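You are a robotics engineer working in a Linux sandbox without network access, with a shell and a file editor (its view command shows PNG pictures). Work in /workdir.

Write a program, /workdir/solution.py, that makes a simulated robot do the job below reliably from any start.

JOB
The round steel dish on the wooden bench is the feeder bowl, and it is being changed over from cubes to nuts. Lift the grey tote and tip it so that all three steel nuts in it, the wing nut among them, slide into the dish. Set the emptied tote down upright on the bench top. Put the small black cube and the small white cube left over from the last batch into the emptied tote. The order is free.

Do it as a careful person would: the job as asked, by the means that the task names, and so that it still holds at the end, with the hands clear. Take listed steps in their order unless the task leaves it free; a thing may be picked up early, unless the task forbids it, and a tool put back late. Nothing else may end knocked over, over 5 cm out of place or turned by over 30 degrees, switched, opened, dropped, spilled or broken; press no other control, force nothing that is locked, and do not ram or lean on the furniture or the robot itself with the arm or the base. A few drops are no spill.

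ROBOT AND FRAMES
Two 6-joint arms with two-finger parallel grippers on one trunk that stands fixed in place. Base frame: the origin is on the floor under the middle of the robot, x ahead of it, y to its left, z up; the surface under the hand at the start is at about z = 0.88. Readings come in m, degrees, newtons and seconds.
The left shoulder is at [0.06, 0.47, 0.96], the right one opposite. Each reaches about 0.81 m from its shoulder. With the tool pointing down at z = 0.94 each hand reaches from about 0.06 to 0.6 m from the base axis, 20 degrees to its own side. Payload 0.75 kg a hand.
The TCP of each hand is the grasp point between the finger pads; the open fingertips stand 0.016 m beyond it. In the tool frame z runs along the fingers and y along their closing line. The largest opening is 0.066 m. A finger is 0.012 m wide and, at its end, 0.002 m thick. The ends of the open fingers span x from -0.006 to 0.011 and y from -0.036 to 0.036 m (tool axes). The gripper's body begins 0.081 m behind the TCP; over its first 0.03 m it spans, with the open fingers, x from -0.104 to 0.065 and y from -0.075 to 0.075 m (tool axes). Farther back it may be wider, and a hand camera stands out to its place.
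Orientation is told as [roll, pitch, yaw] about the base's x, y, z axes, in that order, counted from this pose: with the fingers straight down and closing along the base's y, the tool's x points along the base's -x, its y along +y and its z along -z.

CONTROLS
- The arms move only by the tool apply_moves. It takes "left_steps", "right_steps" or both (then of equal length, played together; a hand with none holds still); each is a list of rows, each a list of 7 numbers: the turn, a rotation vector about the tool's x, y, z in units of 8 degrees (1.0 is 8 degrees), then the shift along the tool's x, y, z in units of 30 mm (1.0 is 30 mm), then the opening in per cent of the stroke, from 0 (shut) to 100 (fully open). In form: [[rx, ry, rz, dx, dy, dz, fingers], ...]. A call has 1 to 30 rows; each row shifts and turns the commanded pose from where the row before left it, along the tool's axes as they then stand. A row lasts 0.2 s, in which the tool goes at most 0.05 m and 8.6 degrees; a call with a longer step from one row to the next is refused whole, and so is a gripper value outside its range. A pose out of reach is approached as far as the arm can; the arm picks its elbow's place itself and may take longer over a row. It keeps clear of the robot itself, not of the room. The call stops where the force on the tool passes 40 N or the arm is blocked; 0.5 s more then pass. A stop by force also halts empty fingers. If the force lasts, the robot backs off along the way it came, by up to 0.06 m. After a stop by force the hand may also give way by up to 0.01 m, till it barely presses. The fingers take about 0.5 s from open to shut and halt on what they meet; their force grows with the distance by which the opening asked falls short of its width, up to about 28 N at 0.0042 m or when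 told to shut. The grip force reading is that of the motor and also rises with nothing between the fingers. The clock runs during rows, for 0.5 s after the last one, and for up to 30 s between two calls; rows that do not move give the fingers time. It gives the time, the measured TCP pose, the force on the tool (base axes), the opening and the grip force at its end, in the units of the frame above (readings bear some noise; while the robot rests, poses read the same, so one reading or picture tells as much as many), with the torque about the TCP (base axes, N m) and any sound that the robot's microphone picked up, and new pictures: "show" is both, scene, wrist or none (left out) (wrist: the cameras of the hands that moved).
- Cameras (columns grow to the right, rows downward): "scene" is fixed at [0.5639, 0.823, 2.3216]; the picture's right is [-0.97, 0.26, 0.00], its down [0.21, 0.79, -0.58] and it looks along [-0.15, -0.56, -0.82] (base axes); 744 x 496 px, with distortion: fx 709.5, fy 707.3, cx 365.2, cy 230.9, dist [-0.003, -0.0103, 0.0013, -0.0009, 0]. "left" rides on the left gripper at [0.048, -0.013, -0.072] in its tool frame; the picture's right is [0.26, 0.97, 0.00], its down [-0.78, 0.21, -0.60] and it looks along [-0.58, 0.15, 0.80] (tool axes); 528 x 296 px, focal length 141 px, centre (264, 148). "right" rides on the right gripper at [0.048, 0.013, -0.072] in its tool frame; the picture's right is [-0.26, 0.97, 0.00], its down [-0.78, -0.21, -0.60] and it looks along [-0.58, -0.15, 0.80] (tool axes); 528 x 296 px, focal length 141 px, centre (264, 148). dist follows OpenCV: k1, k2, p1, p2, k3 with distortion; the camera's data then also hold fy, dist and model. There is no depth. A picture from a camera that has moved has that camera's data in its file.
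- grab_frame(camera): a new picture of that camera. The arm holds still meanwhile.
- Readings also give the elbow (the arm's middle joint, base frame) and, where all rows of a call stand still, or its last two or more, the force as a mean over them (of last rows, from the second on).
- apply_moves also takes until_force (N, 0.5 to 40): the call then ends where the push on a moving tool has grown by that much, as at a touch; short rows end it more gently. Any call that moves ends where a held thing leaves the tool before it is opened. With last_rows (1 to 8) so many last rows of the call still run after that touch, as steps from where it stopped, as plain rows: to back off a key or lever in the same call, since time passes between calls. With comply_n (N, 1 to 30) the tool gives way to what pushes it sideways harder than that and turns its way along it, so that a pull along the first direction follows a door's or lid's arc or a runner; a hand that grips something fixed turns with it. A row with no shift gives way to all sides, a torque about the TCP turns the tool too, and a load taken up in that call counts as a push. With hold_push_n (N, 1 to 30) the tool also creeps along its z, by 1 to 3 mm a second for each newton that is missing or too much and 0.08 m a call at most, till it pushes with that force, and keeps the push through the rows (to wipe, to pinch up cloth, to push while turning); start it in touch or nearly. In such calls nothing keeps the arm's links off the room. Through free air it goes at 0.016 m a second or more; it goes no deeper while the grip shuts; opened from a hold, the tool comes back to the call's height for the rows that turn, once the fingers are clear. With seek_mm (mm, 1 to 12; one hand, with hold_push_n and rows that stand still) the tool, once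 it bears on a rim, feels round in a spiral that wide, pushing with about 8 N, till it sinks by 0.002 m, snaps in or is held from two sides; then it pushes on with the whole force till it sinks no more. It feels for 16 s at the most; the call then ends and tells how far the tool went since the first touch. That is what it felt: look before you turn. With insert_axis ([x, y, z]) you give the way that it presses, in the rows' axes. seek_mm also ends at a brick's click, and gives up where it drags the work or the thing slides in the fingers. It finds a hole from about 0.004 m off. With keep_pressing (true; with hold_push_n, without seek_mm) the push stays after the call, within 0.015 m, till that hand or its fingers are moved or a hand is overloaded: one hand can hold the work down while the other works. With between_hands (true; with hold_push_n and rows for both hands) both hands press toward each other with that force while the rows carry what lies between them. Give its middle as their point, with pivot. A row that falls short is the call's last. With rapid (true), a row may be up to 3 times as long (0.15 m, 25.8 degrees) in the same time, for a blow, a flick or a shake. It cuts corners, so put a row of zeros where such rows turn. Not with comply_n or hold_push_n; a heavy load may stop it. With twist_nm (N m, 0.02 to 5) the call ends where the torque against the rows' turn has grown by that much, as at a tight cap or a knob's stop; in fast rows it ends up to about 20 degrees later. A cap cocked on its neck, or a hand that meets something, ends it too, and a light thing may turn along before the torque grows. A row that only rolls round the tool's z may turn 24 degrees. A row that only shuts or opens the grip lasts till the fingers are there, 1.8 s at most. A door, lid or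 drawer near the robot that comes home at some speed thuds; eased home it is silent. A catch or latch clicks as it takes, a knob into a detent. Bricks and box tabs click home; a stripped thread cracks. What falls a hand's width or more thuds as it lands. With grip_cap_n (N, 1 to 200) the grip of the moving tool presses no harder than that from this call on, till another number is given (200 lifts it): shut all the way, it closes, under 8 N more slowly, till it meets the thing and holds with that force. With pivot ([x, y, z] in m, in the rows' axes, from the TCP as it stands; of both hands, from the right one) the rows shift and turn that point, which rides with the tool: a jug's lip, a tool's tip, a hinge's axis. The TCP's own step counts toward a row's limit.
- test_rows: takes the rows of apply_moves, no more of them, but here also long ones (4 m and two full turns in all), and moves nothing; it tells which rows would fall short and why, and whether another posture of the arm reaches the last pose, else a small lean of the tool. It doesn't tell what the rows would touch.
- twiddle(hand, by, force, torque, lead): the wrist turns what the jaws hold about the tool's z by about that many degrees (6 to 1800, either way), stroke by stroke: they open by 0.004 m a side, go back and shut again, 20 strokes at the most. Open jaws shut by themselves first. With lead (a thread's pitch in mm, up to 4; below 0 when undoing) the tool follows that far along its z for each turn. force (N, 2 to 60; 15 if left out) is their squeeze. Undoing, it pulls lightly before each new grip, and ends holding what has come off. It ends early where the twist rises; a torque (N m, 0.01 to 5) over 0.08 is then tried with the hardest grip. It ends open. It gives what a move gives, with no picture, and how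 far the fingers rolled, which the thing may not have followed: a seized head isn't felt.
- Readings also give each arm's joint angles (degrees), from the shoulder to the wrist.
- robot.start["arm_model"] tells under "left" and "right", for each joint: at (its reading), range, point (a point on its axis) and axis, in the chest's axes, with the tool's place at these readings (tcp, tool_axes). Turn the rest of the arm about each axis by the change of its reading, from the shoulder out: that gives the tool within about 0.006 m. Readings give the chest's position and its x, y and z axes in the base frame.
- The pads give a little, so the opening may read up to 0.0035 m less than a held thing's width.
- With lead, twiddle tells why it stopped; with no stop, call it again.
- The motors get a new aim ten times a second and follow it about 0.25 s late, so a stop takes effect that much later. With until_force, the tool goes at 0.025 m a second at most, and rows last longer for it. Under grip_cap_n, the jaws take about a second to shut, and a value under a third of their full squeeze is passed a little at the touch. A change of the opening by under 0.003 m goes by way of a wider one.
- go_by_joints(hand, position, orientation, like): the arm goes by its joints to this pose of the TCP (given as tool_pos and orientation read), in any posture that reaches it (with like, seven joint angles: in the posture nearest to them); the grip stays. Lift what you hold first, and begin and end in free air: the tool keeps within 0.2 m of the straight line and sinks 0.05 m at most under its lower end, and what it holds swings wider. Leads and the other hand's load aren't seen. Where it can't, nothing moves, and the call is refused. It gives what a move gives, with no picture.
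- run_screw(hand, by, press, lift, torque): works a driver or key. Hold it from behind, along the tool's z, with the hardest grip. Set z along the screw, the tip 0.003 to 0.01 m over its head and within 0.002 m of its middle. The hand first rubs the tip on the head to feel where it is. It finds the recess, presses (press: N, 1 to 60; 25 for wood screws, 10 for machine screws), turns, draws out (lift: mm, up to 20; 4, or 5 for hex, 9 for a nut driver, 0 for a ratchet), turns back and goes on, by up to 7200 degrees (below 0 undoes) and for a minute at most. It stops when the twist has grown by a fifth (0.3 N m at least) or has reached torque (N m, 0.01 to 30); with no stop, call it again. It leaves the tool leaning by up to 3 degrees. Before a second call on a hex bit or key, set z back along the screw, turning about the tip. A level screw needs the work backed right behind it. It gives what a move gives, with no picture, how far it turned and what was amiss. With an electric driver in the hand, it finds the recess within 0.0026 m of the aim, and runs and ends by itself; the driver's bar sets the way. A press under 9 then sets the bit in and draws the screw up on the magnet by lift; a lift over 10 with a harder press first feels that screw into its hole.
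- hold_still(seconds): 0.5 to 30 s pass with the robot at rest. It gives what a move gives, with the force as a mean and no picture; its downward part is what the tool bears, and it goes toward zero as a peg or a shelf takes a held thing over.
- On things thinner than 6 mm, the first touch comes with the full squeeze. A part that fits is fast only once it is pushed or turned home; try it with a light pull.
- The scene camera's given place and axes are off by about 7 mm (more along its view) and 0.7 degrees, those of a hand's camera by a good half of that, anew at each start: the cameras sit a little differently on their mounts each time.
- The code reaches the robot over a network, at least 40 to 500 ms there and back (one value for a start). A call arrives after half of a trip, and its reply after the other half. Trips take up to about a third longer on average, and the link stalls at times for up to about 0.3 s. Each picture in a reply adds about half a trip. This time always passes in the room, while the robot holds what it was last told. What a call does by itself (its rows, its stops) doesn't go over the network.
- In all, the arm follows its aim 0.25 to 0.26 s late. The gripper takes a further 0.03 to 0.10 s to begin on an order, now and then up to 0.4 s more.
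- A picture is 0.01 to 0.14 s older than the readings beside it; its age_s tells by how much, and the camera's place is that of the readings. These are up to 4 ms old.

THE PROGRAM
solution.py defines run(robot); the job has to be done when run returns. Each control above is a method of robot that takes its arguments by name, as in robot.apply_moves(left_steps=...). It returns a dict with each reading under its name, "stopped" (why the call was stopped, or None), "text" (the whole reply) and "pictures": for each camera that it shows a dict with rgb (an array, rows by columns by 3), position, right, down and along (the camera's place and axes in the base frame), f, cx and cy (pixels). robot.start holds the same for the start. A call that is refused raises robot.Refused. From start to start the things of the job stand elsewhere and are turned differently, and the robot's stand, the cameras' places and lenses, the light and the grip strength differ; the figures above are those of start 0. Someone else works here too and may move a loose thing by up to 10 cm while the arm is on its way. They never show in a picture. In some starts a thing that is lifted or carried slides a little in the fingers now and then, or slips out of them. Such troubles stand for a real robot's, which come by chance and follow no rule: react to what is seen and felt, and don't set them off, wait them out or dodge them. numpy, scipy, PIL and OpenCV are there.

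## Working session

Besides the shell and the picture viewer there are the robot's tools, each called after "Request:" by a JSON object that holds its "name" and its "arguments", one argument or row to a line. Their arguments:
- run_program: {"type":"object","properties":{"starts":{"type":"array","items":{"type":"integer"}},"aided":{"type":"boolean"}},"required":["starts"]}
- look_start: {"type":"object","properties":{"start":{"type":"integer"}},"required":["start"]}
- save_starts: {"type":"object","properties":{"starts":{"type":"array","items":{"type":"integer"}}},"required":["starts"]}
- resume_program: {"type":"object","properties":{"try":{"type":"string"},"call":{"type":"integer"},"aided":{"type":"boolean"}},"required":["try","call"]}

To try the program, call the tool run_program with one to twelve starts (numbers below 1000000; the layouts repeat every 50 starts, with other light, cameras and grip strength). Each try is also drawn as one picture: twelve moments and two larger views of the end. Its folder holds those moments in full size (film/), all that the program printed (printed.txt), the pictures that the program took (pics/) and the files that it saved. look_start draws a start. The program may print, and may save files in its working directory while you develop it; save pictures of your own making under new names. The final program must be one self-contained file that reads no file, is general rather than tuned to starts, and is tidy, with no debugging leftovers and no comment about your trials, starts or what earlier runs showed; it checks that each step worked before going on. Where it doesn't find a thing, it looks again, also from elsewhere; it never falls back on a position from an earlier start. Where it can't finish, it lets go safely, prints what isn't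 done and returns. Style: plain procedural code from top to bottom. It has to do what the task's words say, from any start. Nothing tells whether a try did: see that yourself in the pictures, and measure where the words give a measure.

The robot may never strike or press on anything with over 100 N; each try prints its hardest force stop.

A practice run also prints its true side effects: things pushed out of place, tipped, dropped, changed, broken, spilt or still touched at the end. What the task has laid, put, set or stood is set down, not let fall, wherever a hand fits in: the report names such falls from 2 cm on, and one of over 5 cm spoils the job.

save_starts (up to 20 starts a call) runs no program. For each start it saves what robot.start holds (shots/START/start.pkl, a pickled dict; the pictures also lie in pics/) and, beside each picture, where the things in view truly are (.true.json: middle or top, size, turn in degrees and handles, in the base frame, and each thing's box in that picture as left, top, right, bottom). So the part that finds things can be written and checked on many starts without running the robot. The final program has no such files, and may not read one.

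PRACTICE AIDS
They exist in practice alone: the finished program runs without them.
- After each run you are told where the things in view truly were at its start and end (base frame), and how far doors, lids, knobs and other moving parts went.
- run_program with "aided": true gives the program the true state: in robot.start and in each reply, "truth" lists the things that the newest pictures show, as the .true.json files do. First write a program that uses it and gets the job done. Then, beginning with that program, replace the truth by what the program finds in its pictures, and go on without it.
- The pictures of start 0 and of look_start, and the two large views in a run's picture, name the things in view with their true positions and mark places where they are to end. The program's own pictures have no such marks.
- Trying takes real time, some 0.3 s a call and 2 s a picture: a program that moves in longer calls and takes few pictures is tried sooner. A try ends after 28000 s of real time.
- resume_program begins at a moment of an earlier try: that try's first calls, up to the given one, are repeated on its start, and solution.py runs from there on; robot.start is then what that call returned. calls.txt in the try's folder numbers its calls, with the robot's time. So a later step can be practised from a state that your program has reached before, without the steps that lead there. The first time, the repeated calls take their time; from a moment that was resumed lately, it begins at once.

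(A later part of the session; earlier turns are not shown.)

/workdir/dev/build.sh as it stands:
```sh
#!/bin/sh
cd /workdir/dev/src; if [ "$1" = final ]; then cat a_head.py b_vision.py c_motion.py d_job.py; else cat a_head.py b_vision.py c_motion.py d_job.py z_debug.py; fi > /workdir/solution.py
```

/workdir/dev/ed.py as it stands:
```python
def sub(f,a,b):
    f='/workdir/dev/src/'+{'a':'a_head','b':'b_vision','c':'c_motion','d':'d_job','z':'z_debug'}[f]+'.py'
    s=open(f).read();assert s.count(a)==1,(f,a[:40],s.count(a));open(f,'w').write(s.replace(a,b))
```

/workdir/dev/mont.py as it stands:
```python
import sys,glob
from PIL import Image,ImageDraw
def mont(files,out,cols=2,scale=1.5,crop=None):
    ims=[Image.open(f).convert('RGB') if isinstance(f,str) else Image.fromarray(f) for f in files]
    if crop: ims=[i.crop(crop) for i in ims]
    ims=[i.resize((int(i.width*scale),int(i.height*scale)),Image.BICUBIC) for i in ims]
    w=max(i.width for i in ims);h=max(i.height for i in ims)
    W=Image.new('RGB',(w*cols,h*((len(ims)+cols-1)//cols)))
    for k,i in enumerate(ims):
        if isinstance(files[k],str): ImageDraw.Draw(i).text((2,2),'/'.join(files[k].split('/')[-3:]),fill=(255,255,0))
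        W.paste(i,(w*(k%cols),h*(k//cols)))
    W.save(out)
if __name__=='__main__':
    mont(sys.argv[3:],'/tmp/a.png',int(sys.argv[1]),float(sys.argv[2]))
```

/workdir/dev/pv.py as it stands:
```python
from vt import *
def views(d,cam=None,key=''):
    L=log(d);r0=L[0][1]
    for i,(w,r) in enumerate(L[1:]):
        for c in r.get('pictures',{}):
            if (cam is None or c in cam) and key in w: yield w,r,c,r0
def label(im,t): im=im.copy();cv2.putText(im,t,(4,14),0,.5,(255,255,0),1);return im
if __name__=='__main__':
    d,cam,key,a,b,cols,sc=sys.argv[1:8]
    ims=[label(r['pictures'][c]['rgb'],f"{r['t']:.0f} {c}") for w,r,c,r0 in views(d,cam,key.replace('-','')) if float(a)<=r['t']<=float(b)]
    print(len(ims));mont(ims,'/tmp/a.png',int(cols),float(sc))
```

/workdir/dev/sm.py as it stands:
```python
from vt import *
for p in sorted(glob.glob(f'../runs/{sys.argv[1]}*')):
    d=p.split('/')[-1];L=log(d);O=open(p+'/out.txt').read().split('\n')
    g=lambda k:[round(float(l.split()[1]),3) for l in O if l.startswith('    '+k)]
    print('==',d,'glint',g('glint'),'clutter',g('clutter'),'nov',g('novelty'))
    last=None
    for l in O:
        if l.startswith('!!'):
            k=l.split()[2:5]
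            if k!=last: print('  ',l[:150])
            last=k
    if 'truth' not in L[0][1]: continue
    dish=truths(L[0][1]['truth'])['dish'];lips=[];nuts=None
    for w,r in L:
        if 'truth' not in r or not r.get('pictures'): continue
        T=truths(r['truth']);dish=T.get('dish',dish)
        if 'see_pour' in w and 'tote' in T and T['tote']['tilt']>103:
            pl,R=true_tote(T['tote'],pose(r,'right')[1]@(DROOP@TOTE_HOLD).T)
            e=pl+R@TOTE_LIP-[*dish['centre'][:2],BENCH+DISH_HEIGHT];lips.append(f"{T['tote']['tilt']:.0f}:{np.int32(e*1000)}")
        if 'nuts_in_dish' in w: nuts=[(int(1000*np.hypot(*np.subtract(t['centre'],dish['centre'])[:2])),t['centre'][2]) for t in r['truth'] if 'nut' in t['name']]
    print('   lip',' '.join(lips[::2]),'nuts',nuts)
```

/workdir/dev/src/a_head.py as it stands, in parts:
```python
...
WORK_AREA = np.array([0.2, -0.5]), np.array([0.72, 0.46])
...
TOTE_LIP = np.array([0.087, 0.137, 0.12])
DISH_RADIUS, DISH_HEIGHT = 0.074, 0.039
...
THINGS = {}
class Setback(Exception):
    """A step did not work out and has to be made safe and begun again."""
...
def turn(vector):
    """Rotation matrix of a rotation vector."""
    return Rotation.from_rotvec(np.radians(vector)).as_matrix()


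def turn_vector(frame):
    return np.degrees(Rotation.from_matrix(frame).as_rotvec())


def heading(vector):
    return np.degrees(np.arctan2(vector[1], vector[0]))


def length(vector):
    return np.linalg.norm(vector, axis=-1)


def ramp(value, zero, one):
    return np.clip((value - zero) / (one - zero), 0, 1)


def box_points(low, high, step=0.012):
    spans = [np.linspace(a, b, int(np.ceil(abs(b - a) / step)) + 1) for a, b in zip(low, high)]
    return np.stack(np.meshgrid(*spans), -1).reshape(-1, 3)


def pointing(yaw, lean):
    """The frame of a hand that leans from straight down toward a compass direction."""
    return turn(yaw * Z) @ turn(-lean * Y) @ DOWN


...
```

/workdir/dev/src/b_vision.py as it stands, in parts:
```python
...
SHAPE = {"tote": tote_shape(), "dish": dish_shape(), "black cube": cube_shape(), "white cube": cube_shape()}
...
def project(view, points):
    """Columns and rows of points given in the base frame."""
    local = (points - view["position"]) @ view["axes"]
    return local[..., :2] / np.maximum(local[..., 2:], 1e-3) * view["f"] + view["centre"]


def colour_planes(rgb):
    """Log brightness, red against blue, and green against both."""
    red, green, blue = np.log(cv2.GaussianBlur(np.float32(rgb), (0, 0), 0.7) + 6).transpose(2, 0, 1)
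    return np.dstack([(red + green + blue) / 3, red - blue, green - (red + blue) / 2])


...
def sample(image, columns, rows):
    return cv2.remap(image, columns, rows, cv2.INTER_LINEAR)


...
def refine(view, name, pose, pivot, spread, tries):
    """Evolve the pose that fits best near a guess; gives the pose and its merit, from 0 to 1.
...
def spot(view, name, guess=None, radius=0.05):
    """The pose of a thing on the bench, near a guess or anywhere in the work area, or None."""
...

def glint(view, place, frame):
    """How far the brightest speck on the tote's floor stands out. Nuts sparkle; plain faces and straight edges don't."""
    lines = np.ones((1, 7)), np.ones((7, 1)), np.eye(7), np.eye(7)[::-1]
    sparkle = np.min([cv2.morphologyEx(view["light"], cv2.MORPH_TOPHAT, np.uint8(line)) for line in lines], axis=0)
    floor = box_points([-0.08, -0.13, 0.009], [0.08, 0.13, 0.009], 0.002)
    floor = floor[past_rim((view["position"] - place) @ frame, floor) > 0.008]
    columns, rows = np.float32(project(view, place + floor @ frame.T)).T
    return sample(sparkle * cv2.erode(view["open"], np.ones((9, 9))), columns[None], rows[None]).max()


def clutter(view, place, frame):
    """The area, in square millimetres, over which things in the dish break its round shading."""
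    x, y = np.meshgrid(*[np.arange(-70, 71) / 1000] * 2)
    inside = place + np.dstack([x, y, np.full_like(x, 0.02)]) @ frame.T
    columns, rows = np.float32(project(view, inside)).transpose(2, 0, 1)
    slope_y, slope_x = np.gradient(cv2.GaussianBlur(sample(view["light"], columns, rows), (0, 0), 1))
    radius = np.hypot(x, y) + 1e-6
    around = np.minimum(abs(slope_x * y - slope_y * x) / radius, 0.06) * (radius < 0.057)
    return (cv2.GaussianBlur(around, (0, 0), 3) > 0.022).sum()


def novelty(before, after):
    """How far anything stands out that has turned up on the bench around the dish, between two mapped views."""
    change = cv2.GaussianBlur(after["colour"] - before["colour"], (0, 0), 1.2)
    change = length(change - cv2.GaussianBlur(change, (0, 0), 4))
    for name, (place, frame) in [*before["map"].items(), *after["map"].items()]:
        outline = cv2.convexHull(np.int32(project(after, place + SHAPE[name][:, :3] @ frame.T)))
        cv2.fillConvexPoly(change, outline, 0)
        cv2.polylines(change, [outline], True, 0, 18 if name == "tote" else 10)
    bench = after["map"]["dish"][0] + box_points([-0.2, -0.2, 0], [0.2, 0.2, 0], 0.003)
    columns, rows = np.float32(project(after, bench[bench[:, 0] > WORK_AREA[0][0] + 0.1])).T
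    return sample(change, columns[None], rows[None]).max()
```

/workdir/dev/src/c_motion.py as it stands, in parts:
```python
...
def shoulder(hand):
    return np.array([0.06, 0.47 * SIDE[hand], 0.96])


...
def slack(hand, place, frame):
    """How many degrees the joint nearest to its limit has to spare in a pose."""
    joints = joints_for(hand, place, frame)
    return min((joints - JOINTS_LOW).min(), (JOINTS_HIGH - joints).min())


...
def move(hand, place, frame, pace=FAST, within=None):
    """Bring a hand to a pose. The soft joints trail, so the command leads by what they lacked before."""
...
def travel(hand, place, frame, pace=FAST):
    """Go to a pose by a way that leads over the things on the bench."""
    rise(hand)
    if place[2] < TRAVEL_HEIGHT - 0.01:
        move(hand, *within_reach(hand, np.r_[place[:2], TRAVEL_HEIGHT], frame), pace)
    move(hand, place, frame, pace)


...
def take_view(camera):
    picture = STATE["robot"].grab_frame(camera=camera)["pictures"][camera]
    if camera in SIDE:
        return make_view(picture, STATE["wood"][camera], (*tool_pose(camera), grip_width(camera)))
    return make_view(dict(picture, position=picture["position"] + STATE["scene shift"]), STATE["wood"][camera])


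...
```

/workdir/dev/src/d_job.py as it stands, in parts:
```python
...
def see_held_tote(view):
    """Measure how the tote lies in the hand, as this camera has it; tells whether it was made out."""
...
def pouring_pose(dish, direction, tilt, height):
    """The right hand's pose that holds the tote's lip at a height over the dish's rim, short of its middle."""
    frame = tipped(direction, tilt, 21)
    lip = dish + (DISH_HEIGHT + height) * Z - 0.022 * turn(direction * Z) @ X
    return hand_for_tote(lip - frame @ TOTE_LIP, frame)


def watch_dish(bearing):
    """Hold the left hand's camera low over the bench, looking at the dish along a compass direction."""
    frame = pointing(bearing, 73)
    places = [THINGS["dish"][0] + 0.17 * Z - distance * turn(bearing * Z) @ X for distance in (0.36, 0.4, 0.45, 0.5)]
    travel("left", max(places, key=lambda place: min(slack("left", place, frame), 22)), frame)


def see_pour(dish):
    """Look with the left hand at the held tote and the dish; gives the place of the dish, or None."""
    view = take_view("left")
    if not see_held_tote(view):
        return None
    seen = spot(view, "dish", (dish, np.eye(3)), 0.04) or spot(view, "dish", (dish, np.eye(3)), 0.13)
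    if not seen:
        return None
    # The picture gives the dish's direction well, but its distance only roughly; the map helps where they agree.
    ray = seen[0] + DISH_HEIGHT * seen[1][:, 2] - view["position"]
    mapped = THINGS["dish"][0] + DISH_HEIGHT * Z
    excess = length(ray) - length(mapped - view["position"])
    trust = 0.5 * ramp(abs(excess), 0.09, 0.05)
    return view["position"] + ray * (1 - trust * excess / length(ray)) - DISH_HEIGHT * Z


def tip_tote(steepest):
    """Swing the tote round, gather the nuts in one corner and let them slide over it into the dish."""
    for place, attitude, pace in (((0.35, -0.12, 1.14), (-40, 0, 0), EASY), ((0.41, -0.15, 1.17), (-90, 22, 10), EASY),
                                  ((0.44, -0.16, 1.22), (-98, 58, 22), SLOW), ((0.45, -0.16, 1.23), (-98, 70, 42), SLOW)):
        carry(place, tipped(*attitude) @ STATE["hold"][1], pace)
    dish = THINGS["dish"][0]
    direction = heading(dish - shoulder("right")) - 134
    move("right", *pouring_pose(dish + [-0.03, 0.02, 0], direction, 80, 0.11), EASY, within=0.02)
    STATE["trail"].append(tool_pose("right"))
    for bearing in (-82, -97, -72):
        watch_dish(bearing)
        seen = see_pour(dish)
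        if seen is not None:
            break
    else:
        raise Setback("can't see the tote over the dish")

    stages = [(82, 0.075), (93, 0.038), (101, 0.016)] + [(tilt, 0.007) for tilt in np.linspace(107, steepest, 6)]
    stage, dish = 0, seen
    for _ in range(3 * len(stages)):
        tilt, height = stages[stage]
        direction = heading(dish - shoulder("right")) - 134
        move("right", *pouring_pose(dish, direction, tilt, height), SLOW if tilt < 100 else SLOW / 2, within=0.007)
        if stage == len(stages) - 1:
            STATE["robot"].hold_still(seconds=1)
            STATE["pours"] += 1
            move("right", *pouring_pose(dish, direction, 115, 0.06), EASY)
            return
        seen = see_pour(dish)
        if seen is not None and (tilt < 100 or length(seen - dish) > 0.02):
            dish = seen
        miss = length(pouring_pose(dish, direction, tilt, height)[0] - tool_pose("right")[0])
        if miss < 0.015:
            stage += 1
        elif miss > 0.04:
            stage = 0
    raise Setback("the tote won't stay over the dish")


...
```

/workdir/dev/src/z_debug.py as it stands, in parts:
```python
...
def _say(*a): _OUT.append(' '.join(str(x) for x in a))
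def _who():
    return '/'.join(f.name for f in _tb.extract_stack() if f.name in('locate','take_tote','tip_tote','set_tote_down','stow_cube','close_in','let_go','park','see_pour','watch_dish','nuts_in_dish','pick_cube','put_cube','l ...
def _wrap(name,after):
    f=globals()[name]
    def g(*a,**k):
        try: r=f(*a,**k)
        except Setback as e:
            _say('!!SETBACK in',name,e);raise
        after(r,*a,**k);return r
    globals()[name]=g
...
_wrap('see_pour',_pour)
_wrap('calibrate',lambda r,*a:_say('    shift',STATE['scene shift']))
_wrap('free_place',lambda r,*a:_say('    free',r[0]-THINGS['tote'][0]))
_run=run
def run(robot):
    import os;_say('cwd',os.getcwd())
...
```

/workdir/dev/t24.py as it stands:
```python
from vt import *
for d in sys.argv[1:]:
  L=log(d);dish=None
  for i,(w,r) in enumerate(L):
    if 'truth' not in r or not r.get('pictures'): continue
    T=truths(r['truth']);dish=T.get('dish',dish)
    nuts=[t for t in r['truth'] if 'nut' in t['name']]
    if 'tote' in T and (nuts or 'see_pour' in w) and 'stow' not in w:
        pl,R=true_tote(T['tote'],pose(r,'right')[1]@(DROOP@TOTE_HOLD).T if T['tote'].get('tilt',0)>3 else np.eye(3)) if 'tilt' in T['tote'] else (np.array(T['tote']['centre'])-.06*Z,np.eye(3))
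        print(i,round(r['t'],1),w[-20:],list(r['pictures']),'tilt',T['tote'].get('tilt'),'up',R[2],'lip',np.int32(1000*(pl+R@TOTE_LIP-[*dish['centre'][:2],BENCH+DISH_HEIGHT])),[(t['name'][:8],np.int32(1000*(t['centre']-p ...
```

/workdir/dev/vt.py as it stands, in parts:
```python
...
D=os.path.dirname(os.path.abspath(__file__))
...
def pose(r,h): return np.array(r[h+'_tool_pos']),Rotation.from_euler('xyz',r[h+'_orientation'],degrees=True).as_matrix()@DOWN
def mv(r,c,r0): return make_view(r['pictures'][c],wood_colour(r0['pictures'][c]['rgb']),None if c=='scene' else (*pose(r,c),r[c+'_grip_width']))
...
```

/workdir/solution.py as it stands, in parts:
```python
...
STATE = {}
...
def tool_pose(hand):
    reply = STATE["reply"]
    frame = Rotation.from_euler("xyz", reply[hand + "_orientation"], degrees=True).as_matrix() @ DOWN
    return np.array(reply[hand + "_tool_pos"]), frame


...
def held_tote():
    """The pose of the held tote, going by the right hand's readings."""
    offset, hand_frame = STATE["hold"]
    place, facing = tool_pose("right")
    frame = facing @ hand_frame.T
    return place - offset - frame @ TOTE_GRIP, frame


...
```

View /workdir/runs/016_start136/film.png

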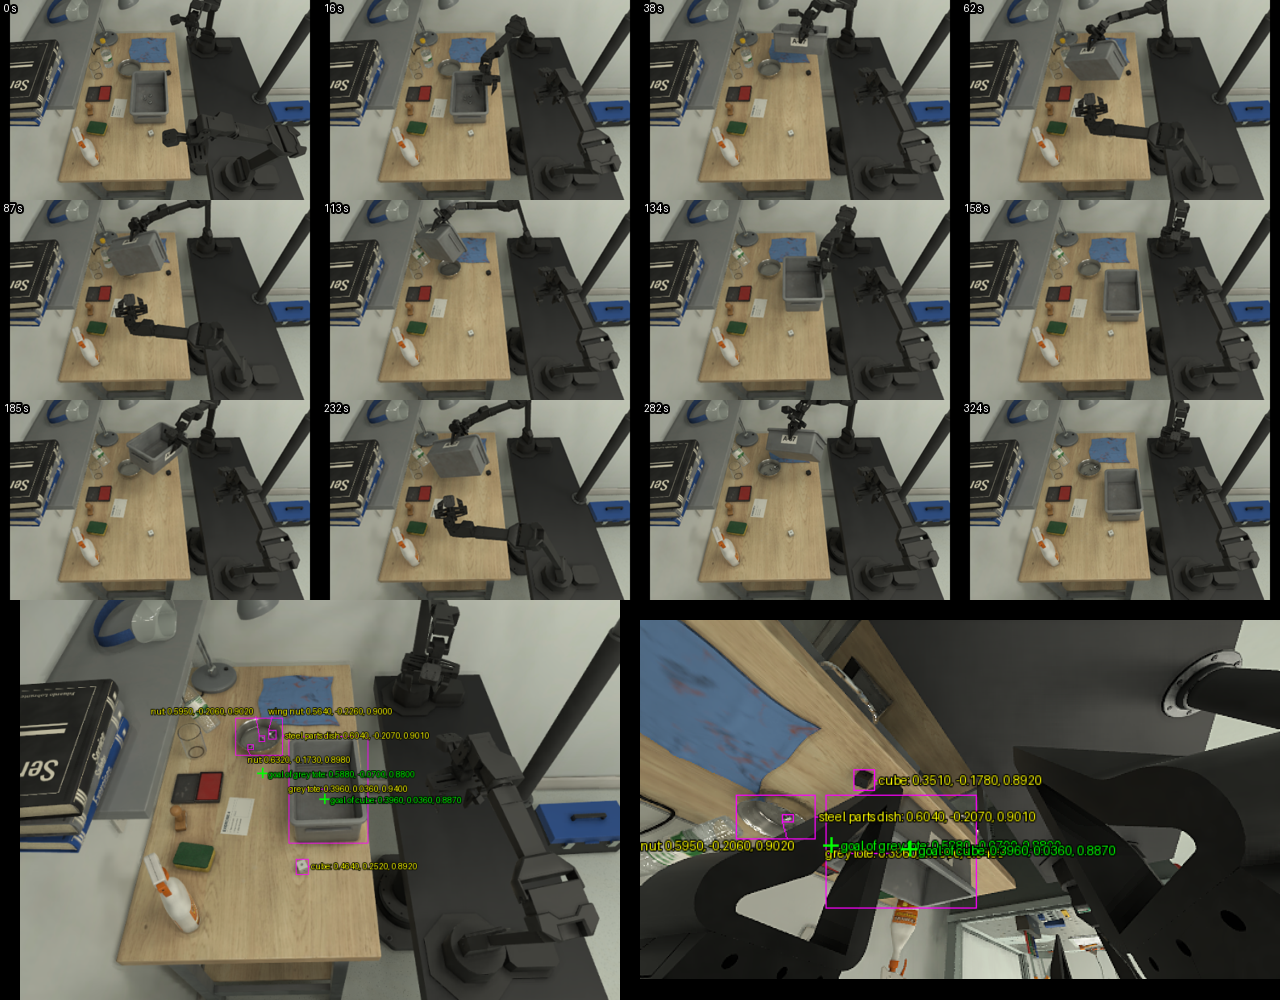

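```bash
cd /workdir/dev && for s in 136 1 4 144 146 185; do echo -n "$s: "; grep "search dish wrist" ../runs/016_start$s/out.txt | awk '{printf "%s ", $4}' | tr -d '['; echo; done; cat > t30.py <<'E'
from vt import *
from pv import views,label
ims=[]
for d,ts in(('016_start136',(66,78,82,93)),('016_start146',None)):
    V=[(r,c) for w,r,c,r0 in views(d,'left','see_pour')]
    V=[min(V,key=lambda v:abs(v[0]['t']-t)) for t in ts] if ts else V[2:9:2]
    ims+=[label(cv2.resize(r['pictures'][c]['rgb'][0:110,200:330][::-1,::-1],None,fx=3,fy=3,interpolation=cv2.INTER_CUBIC),f"{d} {r['t']:.0f}") for r,c in V]
mont(ims,'/tmp/a.png',4,1)
E
python3 t30.py
```

```text
136: 0.68 0.68 0.57 0.53 0.38 0.41 0.45 0.52 0.52 0.44 0.62 0.66 0.68 0.64 0.57 0.45 0.52 0.53 0.47 0.47 0.88 
1: 0.69 0.66 0.68 0.56 0.44 0.52 0.58 0.53 0.56 0.8 
4: 0.79 0.77 0.81 0.67 0.59 0.51 0.57 0.56 0.55 0.57 0.81 
144: 0.66 0.66 0.66 0.59 0.42 0.5 0.6 0.47 0.57 0.85 
146: 0.66 0.66 0.64 0.65 0.64 0.61 0.54 0.57 0.5 0.48 0.63 0.81 
185: 0.73 0.66 0.65 0.53 0.4 0.27 0.27 0.45 0.51 0.47 0.83 
```

View /tmp/a.png

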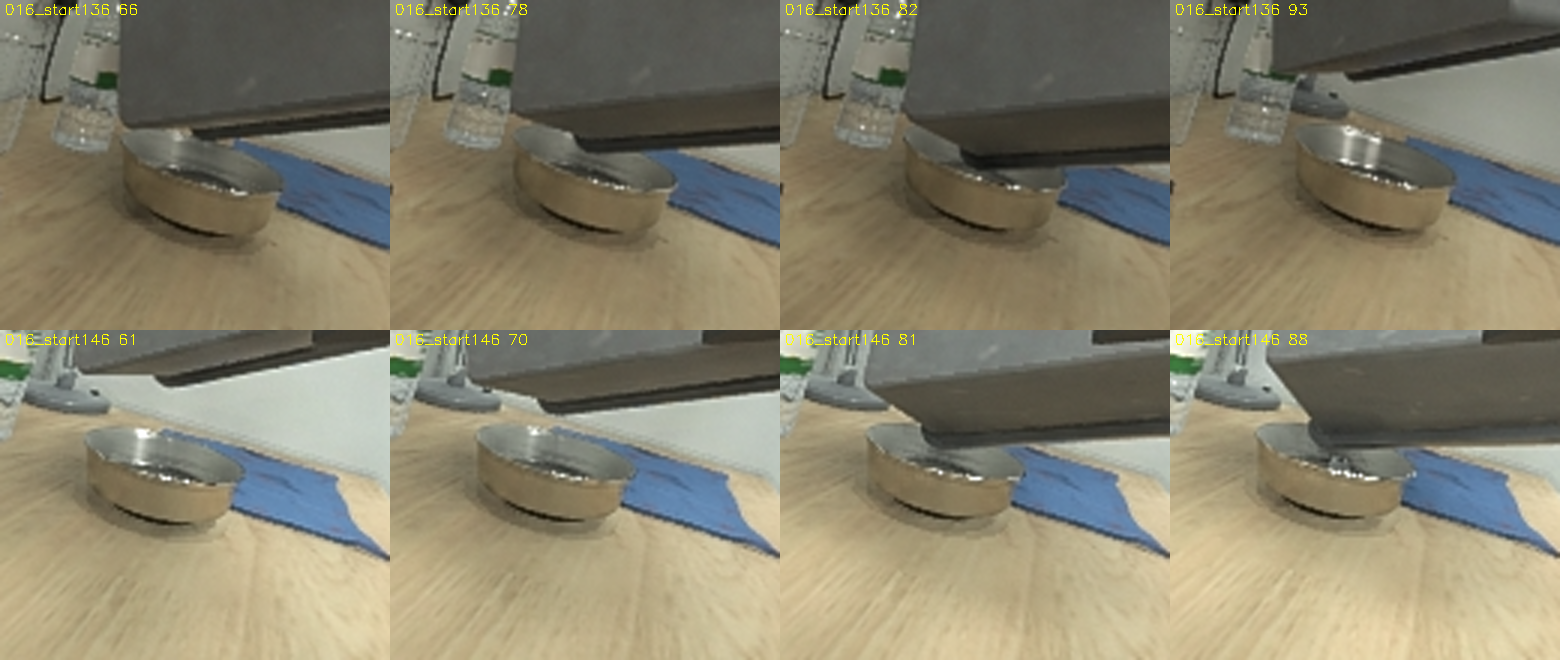

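```bash
cd /workdir/dev && cat > /tmp/e.py <<'E'
import sys;sys.path.insert(0,'/workdir/dev')
from ed import sub
s=open('/workdir/dev/src/d_job.py').read()
a=s.index('def watch_dish(bearing):');b=s.index('def tip_tote(')
sub('d',s[a:b],'''def watch_dish():
    """Hold the left hand's camera low, facing the held tote and the dish; gives its view and the dish's place in it."""
    for bearing in (-82, -97, -72):
        frame = pointing(bearing, 73)
        places = [THINGS["dish"][0] + 0.17 * Z - back * turn(bearing * Z) @ X for back in (0.36, 0.4, 0.45, 0.5)]
        travel("left", max(places, key=lambda place: min(slack("left", place, frame), 22)), frame)
        view = take_view("left")
        seen = spot(view, "dish", THINGS["dish"], 0.06)
        if seen and see_held_tote(view):
            break
    else:
        raise Setback("can't see the tote over the dish")
    # The picture gives the dish's direction well, but its distance only roughly; the map helps where they agree.
    ray = seen[0] + DISH_HEIGHT * seen[1][:, 2] - view["position"]
    excess = length(ray) - length(THINGS["dish"][0] + DISH_HEIGHT * Z - view["position"])
    trust = 0.5 * ramp(abs(excess), 0.09, 0.05)
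    return view, view["position"] + ray * (1 - trust * excess / length(ray)) - DISH_HEIGHT * Z


''')
sub('d','''    for bearing in (-82, -97, -72):
        watch_dish(bearing)
        seen = see_pour(dish)
        if seen is not None:
            break
    else:
        raise Setback("can't see the tote over the dish")

''','''    first_view, dish = watch_dish()

''')
sub('d','''    stage, dish = 0, seen
''','''    stage = 0
''')
sub('d','''        direction = heading(dish - shoulder("right")) - 134
        move("right", *pouring_pose(dish, direction, tilt''','''        move("right", *pouring_pose(dish, direction, tilt''')
sub('d','''        seen = see_pour(dish)
        if seen is not None and (tilt < 100 or length(seen - dish) > 0.02):
            dish = seen
''','''        view = take_view("left")
        if likeness(first_view, view, dish) < 0.7:
            raise Setback("the dish has moved")
        see_held_tote(view)
''')
sub('b','''def glint(''','''def shades(view, image, points):
    """An image's values where a view shows some points."""
    columns, rows = np.float32(project(view, points)).T
    return sample(image, np.atleast_2d(columns), np.atleast_2d(rows)).T


def likeness(first, second, dish):
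    """How alike the near side of the dish looks in two views from one place, up to 1."""
    patch = box_points([0.01, -0.08, 0], [0.12, 0.08, 0], 0.003) @ turn(heading(first["position"] - dish) * Z).T
    return np.corrcoef([shades(first, cv2.GaussianBlur(view["light"], (0, 0), 1), dish + patch).ravel()
                        for view in (first, second)])[0, 1]


def glint(''')
sub('b','''    columns, rows = np.float32(project(view, place + floor @ frame.T)).T
    return sample(sparkle * cv2.erode(view["open"], np.ones((9, 9))), columns[None], rows[None]).max()
''','''    return shades(view, sparkle * cv2.erode(view["open"], np.ones((9, 9))), place + floor @ frame.T).max()
''')
sub('b','''    columns, rows = np.float32(project(view, inside)).transpose(2, 0, 1)
    slope_y, slope_x = np.gradient(cv2.GaussianBlur(sample(view["light"], columns, rows), (0, 0), 1))
''','''    slope_y, slope_x = np.gradient(cv2.GaussianBlur(shades(view, view["light"], inside), (0, 0), 1))
''')
sub('b','''    columns, rows = np.float32(project(after, bench[bench[:, 0] > WORK_AREA[0][0] + 0.1])).T
    return sample(change, columns[None], rows[None]).max()
''','''    return shades(after, change, bench[bench[:, 0] > WORK_AREA[0][0] + 0.1]).max()
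''')
s=open('/workdir/dev/src/z_debug.py').read()
a=s.index("_S={}");b=s.index("_wrap('calibrate'")
sub('z',s[a:b],"_wrap('watch_dish',lambda r:_say('    dish',r[1],r[1]-THINGS['dish'][0]))\n_wrap('likeness',lambda r,*a:_say('    likeness',r))\n")
E
python3 /tmp/e.py; sed -i "s/'see_pour' in w/'tip_tote' in w/" sm.py t24.py t26.py; sed -i "s/'nov',g('novelty'))/'nov',g('novelty'),'like',min(g('likeness')+[1]))/" sm.py; cat > t31.py <<'E'
from vt import *
from pv import views
A=[]
for p in sorted(glob.glob('../runs/01[2-6]*')):
    d=p.split('/')[-1];V=[(r,r0) for w,r,c,r0 in views(d,'left','tip_tote') if 'est' in r]
    if not V: continue
    V=[v for v in V if length(pose(v[0],'left')[0]-pose(V[0][0],'left')[0])<.002]
    dish=V[0][0]['est']['use']-DISH_HEIGHT*Z
    first=mv(V[0][0],'left',V[0][1]);W=[dict(light=colour_planes(r['pictures']['left']['rgb'])[...,0]) for r,r0 in V[1:]]
    same=min(likeness(first,w,dish) for w in W);mv_=[]
    for m in (.02,.04):
      o=[]
      for a in range(0,360,45):
        s=project(first,dish+m*turn(a*Z)@X)-project(first,dish)
        o.append(likeness(first,dict(light=cv2.warpAffine(W[2]['light'],np.float32([[1,0,s[0]],[0,1,s[1]]]),(528,296))),dish))
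      mv_.append(max(o))
    A.append([same,*mv_,length((V[0][0]['est']['vis']-V[0][0]['est']['map'])[:2])])
A=np.array(A);print(np.sort(A,0).T.round(3))
E
python3 t31.py
```

```text
Traceback (most recent call last):
  File "/workdir/dev/t31.py", line 10, in <module>
    same=min(likeness(first,w,dish) for w in W);mv_=[]
ValueError: min() iterable argument is empty
```

```bash
cd /workdir/dev && cat > t32.py <<'E'
from vt import *
from pv import views
for p in sorted(glob.glob('../runs/01[2-6]*')):
    d=p.split('/')[-1];V=[r for w,r,c,r0 in views(d,'left','tip_tote') if 'est' in r]
    if not V: continue
    a=np.array([length(pose(v,'left')[0]-pose(V[0],'left')[0])*1000 for v in V]);b=np.array([length(turn_vector(pose(v,'left')[1]@pose(V[0],'left')[1].T)) for v in V])
    if a.max()>.7: print(d,a[1:5].round(1),b[1:5].round(1))
E
python3 t32.py
```

```text
013_start24 [2.  3.8 4.5 5. ] [0.3 0.5 0.6 0.6]
013_start25 [1.4 3.6 5.1 5.7] [0.2 0.5 0.6 0.7]
013_start26 [2.1 4.3 5.4 6.2] [0.3 0.1 0.1 0.1]
013_start27 [1.6 3.6 5.5 5.7] [0.3 0.6 0.8 0.9]
013_start28 [2.2 3.  4.4 5.1] [0.3 0.4 0.6 0.6]
013_start29 [3.5 5.1 6.1 6.4] [0.4 0.6 0.7 0.8]
013_start30 [2.8 5.1 6.5 7.3] [0.3 0.4 0.6 0.7]
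013_start31 [3.4 4.7 5.5 6.1] [0.4 0.5 0.6 0.7]
013_start32 [2.6 4.6 5.2 5.9] [0.6 0.9 0.9 1.1]
013_start33 [2.  2.5 3.7 4.7] [0.3 0.4 0.5 0.6]
014_start134 [1.9 3.5 4.5 5.2] [0.3 0.5 0.6 0.7]
014_start135 [2.  5.3 7.6 8.3] [0.2 0.2 0.6 0.6]
014_start136 [2.3 4.2 6.1 6.5] [0.5 0.7 0.9 1. ]
014_start137 [2.3 4.3 5.1 5.4] [0.5 0.7 0.8 0.9]
014_start139 [2.1 4.2 5.5 6.5] [0.3 0.5 0.7 0.7]
014_start140 [2.6 4.4 5.4 6.1] [0.3 0.6 0.7 0.7]
014_start141 [3.3 4.6 5.2 5.7] [0.5 0.6 0.6 0.7]
014_start142 [2.2 4.4 6.1 6.4] [0.3 0.6 0.8 0.8]
014_start143 [1.6 2.8 4.6 5.4] [0.1 0.3 0.4 0.5]
014_start144 [2.5 4.4 5.6 6.5] [0.5 0.7 0.9 0.9]
015_start144 [2.1 4.6 6.1 6.6] [0.3 0.5 0.7 0.8]
015_start145 [1.7 3.3 4.8 5.4] [0.3 0.5 0.6 0.7]
015_start146 [1.  3.5 3.8 4.9] [0.2 0.5 0.5 0.7]
015_start148 [2.2 2.7 4.3 5. ] [0.3 0.4 0.5 0.5]
015_start149 [2.2 3.8 5.4 5.7] [0.3 0.5 0.7 0.8]
015_start185 [2.8 4.5 5.6 6.6] [0.3 0.5 0.6 0.7]
015_start7 [2.5 3.6 5.  5.7] [0.2 0.3 0.4 0.5]
016_start1 [2.7 5.1 6.  6.5] [0.4 0.7 0.8 0.9]
016_start136 [1.6 3.9 6.1 6.5] [0.2 0.5 0.8 0.8]
016_start144 [2.9 5.  6.2 6.8] [0.3 0.6 0.7 0.8]
016_start146 [2.9 4.  5.2 5.6] [0.4 0.5 0.7 0.7]
016_start185 [0.9 3.1 4.9 5.2] [0.3 0.4 0.6 0.6]
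016_start4 [3.2 4.4 5.7 6.4] [0.4 0.5 0.7 0.8]
```

```bash
cd /workdir/dev && python3 - <<'E'
from ed import sub
sub('b','[shades(first, cv2','[shades(view, cv2')
E
cat > t31.py <<'E'
from vt import *
from pv import views
A=[];D=[]
def lite(r):
    p=r['pictures']['left'];return dict(position=np.array(p['position']),f=p['f'],centre=(p['cx'],p['cy']),axes=np.column_stack([p[k] for k in('right','down','along')]),light=colour_planes(p['rgb'])[...,0])
for p in sorted(glob.glob('../runs/01[2-6]*')):
    d=p.split('/')[-1];V=[r for w,r,c,r0 in views(d,'left','tip_tote') if 'est' in r]
    if not V: continue
    V=[v for v in V if v['t']>V[-1]['t']-75]
    dish=V[0]['est']['use']-DISH_HEIGHT*Z
    first,*W=map(lite,V)
    same=min(likeness(first,w,dish) for w in W)
    mv_=[max(likeness(first,dict(W[2],position=W[2]['position']+m*turn(a*Z)@X),dish) for a in range(0,360,45)) for m in(.02,.04)]
    A.append([same,*mv_,length((V[0]['est']['vis']-V[0]['est']['map'])[:2])]);D.append(V[2]['est']['use']-V[0]['est']['use'])
A=np.array(A);print(np.sort(A,0).T.round(3));print(np.mean(D,0)*1000,np.std(D,0)*1000)
E
python3 t31.py
```

```text
[[0.495 0.53  0.581 0.621 0.627 0.662 0.666 0.673 0.682 0.716 0.749 0.76  0.771 0.865 0.876 0.895 0.922 0.931 0.934 0.937 0.941 0.941 0.944 0.95  0.951 0.957 0.959 0.959 0.962 0.962 0.967 0.967 0.971]
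 [0.74  0.817 0.821 0.835 0.839 0.846 0.854 0.856 0.866 0.867 0.868 0.868 0.872 0.877 0.878 0.879 0.881 0.882 0.883 0.884 0.886 0.891 0.896 0.919 0.937 0.939 0.95  0.975 0.984 0.991 0.992 0.995 0.996]
 [0.392 0.413 0.414 0.429 0.475 0.567 0.579 0.604 0.623 0.624 0.643 0.645 0.647 0.657 0.663 0.668 0.674 0.674 0.703 0.704 0.707 0.727 0.81  0.827 0.837 0.862 0.865 0.87  0.875 0.902 0.911 0.924 0.951]
 [0.003 0.004 0.004 0.007 0.008 0.008 0.008 0.011 0.011 0.011 0.012 0.015 0.015 0.015 0.016 0.018 0.018 0.02  0.02  0.02  0.023 0.023 0.023 0.023 0.026 0.026 0.026 0.028 0.028 0.032 0.033 0.036 0.04 ]]
[-0.274  0.211 -0.19 ] [1.146 3.336 0.747]
```

```bash
cd /workdir/dev && cat > t33.py <<'E'
from vt import *
from pv import views,label
exec(open('t31.py').read().split('for p in')[0])
out=[]
for p in sorted(glob.glob('../runs/01[2-6]*')):
    d=p.split('/')[-1];V=[r for w,r,c,r0 in views(d,'left','tip_tote') if 'est' in r]
    if not V: continue
    V=[v for v in V if v['t']>V[-1]['t']-75]
    dish=V[0]['est']['use']-DISH_HEIGHT*Z
    W=list(map(lite,V));l=[likeness(W[0],w,dish) for w in W];i=np.argmin(l)
    c=np.int32(project(W[0],dish));y0=max(0,c[1]-35)
    out.append((l[i],np.hstack([label(cv2.resize(V[k]['pictures']['left']['rgb'][y0:y0+70,c[0]-45:c[0]+45][::-1,::-1],None,fx=3,fy=3,interpolation=cv2.INTER_CUBIC),f"{d} {k} {l[k]:.2f} y{c[1]}") for k in(0,i)])))
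out.sort(key=lambda o:o[0])
mont([o[1] for o in out[:9]],'/tmp/a.png',3,1)
E
python3 t33.py
```

```text
(no output)
```

View /tmp/a.png

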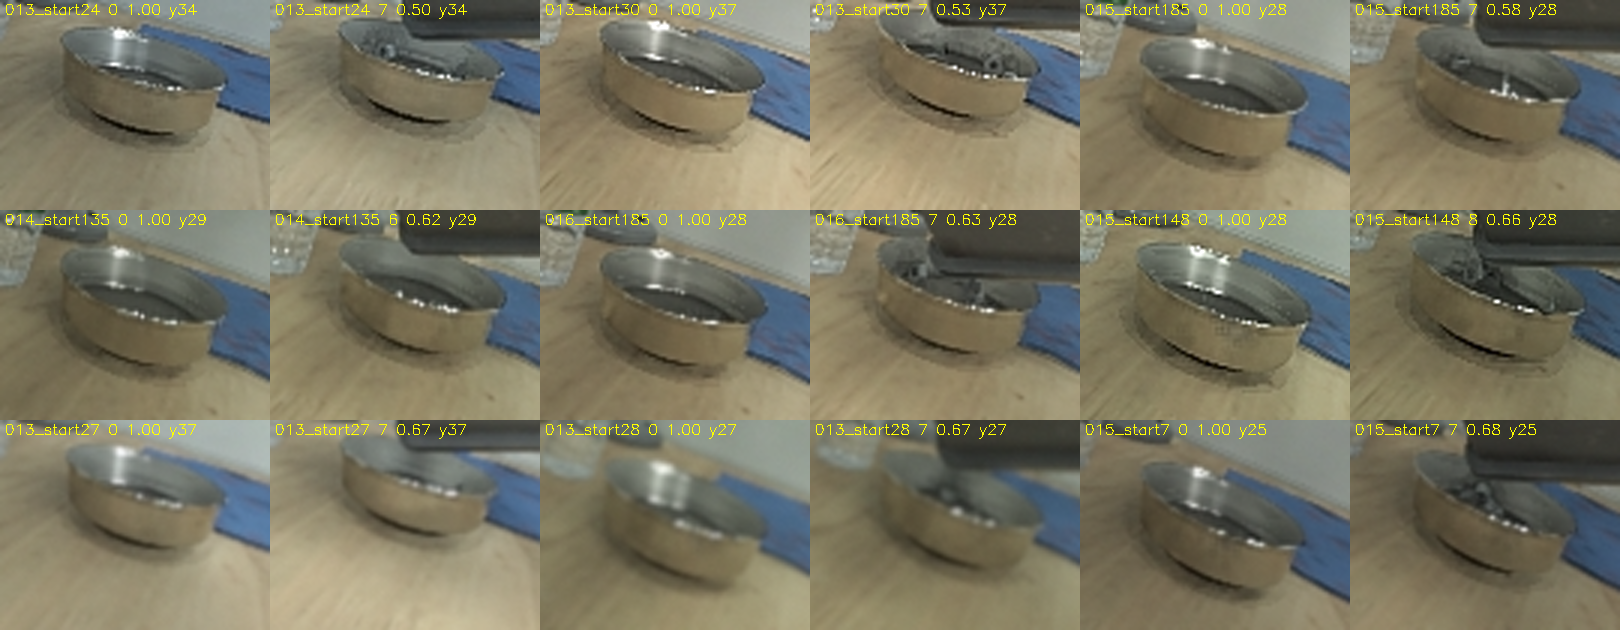

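```bash
cd /workdir/dev && cat > t34.py <<'E'
from vt import *
from pv import views
A=[]
def outline(view,name,place,frame): return cv2.convexHull(np.int32(project(view, place + SHAPE[name][:, :3] @ frame.T)))
sp=[.004,.004,.002,0,.5,.5,0]
for p in sorted(glob.glob('../runs/01[4-6]*')):
    d=p.split('/')[-1];V=[(r,r0) for w,r,c,r0 in views(d,'left','tip_tote') if 'est' in r]
    if not V: continue
    V=[v for v in V if v[0]['t']>V[-1][0]['t']-75]
    seen=spot(mv(V[0][0],'left',V[0][1]),'dish',(V[0][0]['est']['map']-DISH_HEIGHT*Z,np.eye(3)),.06)
    ms=[];mm=[]
    for k,(r,r0) in enumerate(V[3:]):
        v=mv(r,'left',r0);e=r['est']
        cv2.fillConvexPoly(v['open'],outline(v,'tote',e['lip']-e['F']@TOTE_LIP,e['F']),0)
        ms.append(refine(v,'dish',seen,seen[0],sp,300)[1])
        if k==0:
          for m in(.03,.06):
            o=[]
            for a in range(10,360,45):
                g=seen[0]+m*turn(a*Z)@X;(pl,_),me=refine(v,'dish',(g,seen[1]),g,sp,300);o.append(me*(length(pl-g)<.02))
            mm.append(np.sort(o)[-3:])
    print(d,np.round(ms,2),np.round(mm,2).tolist())
E
python3 t34.py | sed 's/\(\.[0-9][0-9]\)[0-9]*/\1/g'
```

```text
014_start134 [0.61 0.67 0.65 0.6  0.65] [[0.54, 0.63, 0.68], [0.23, 0.51, 0.64]]
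014_start135 [0.57 0.62 0.62 0.6  0.56] [[0.5, 0.5, 0.61], [0.23, 0.25, 0.25]]
014_start136 [0.67 0.65 0.65 0.66 0.64] [[0.56, 0.56, 0.67], [0.28, 0.28, 0.50]]
014_start137 [0.54 0.6  0.55 0.59 0.58] [[0.49, 0.50, 0.54], [0.25, 0.37, 0.43]]
014_start139 [0.64 0.6  0.56 0.64 0.59] [[0.60, 0.60, 0.62], [0.30, 0.40, 0.5]]
014_start140 [0.74 0.76 0.66 0.68 0.69] [[0.62, 0.64, 0.76], [0.21, 0.23, 0.43]]
014_start141 [0.56 0.58 0.59 0.56 0.54] [[0.50, 0.52, 0.54], [0.17, 0.18, 0.44]]
014_start142 [0.53 0.49 0.52 0.46 0.52] [[0.51, 0.56, 0.56], [0.46, 0.47, 0.58]]
014_start143 [0.65 0.75 0.73 0.74 0.72] [[0.23, 0.61, 0.62], [0.20, 0.23, 0.34]]
014_start144 [0.65 0.68 0.67 0.7  0.67] [[0.56, 0.58, 0.62], [0.25, 0.43, 0.5]]
015_start144 [0.65 0.67 0.62 0.71 0.62] [[0.56, 0.56, 0.62], [0.23, 0.23, 0.49]]
015_start145 [0.74 0.7  0.7  0.73 0.72 0.74] [[0.67, 0.68, 0.72], [0.30, 0.51, 0.55]]
015_start146 [0.56 0.56 0.53 0.6  0.52 0.59] [[0.50, 0.62, 0.62], [0.23, 0.43, 0.5]]
015_start148 [0.65 0.71 0.76 0.76 0.75 0.73] [[0.61, 0.62, 0.63], [0.23, 0.30, 0.30]]
015_start149 [0.7  0.72 0.67 0.69 0.68] [[0.52, 0.61, 0.68], [0.18, 0.23, 0.44]]
015_start185 [0.65 0.67 0.66 0.67 0.64] [[0.20, 0.60, 0.61], [0.20, 0.23, 0.31]]
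015_start7 [0.77 0.73 0.76 0.77 0.71] [[0.68, 0.68, 0.76], [0.18, 0.20, 0.23]]
016_start1 [0.69 0.6  0.67 0.68 0.65 0.67] [[0.63, 0.64, 0.67], [0.15, 0.18, 0.20]]
016_start136 [0.63 0.68 0.67 0.69 0.61 0.65 0.63] [[0.56, 0.58, 0.64], [0.23, 0.47, 0.50]]
016_start144 [0.72 0.6  0.68 0.7  0.61 0.64] [[0.0, 0.63, 0.72], [0.18, 0.21, 0.49]]
016_start146 [0.62 0.63 0.65 0.65 0.66 0.64 0.68 0.68] [[0.56, 0.66, 0.67], [0.21, 0.27, 0.46]]
016_start185 [0.67 0.63 0.69 0.73 0.63] [[0.15, 0.55, 0.67], [0.15, 0.21, 0.23]]
016_start4 [0.69 0.69 0.65 0.67 0.7  0.71 0.68] [[0.56, 0.58, 0.69], [0.20, 0.25, 0.55]]
```

```bash
cd /workdir/dev && cat > /tmp/e.py <<'E'
import sys;sys.path.insert(0,'/workdir/dev')
from ed import sub
s=open('/workdir/dev/src/b_vision.py').read()
sub('b',s[s.index('def likeness('):s.index('def glint(')],'')
sub('b','''def colour_planes(''','''def silhouette(view, name, place, frame):
    return cv2.convexHull(np.int32(project(view, place + SHAPE[name][:, :3] @ frame.T)))


def colour_planes(''')
sub('b','''    for name, (place, frame) in [*before["map"].items(), *after["map"].items()]:
        outline = cv2.convexHull(np.int32(project(after, place + SHAPE[name][:, :3] @ frame.T)))
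''','''    for name, pose in [*before["map"].items(), *after["map"].items()]:
        outline = silhouette(after, name, *pose)
''')
sub('d','''def watch_dish():
    """Hold the left hand's camera low, facing the held tote and the dish; gives its view and the dish's place in it."""
''','''def see_pour(dish, radius):
    """Look with the left hand: tells whether the held tote was made out, and gives the dish's pose near a guess."""
    view = take_view("left")
    made_out = see_held_tote(view)
    cv2.fillConvexPoly(view["open"], silhouette(view, "tote", *held_tote()), 0)
    return made_out, spot(view, "dish", dish, radius)


def watch_dish():
    """Hold the left hand's camera low, facing the held tote and the dish; gives the dish's pose as it sees it."""
''')
sub('d','''        view = take_view("left")
        seen = spot(view, "dish", THINGS["dish"], 0.06)
        if seen and see_held_tote(view):
            break
    else:
        raise Setback("can't see the tote over the dish")
    # The picture gives the dish's direction well, but its distance only roughly; the map helps where they agree.
    ray = seen[0] + DISH_HEIGHT * seen[1][:, 2] - view["position"]
    excess = length(ray) - length(THINGS["dish"][0] + DISH_HEIGHT * Z - view["position"])
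    trust = 0.5 * ramp(abs(excess), 0.09, 0.05)
    return view, view["position"] + ray * (1 - trust * excess / length(ray)) - DISH_HEIGHT * Z
''','''        made_out, seen = see_pour(THINGS["dish"], 0.06)
        if made_out and seen:
            return seen
    raise Setback("can't see the tote over the dish")


def aim_at(seen):
    """Where to pour. The left camera has the dish's direction well but its distance only roughly, so the map helps."""
    eye = tool_pose("left")[0]
    ray = seen[0] + DISH_HEIGHT * seen[1][:, 2] - eye
    excess = length(ray) - length(THINGS["dish"][0] + DISH_HEIGHT * Z - eye)
    trust = 0.5 * ramp(abs(excess), 0.09, 0.05)
    return eye + ray * (1 - trust * excess / length(ray)) - DISH_HEIGHT * Z
''')
sub('d','''    first_view, dish = watch_dish()
''','''    seen = watch_dish()
    dish = aim_at(seen)
''')
sub('d','''        view = take_view("left")
        if likeness(first_view, view, dish) < 0.7:
            raise Setback("the dish has moved")
        see_held_tote(view)
''','''        if not see_pour(seen, 0.03)[1]:
            raise Setback("the dish is no longer under the tote")
''')
sub('z',"_wrap('watch_dish',lambda r:_say('    dish',r[1],r[1]-THINGS['dish'][0]))\n_wrap('likeness',lambda r,*a:_say('    likeness',r))\n","_wrap('aim_at',lambda r,s:_say('    dish',r,r-THINGS['dish'][0]))\n")
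sub('z',"_run=run\n",'''_SLIPS={304:('tote',5,40),344:('tote',7,35),305:('tote',4,100),306:('black cube',3,60),307:('tote',34,25),308:('white cube',2,60)}
_play=play;_N={}
def play(hand,poses):
    import os
    arm=STATE[hand];k=_SLIPS.get(int(os.getcwd().split('start')[-1].split('_')[0]))
    if arm['firm']:
        _N[arm['load']]=_N.get(arm['load'],0)+1
        if k and k[:2]==(arm['load'],_N[arm['load']]):
            r=STATE['robot'].apply_moves(**{hand+'_steps':[[0]*6+[k[2]]]})
            _say('!! injected',r['t'],_who())
    return _play(hand,poses)
_run=run
''')
E
python3 /tmp/e.py && sed -i "s/,'like',min(g('likeness')+\[1\]))/)/" sm.py && sed -i "s/304:('tote',5,40),344:('tote',7,35),305:('tote',4,100)/304:('tote',3,40),344:('tote',5,35),305:('tote',2,100)/" src/z_debug.py && ./build.sh && python3 -m py_compile ../solution.py && echo ok
```

```text
ok
```

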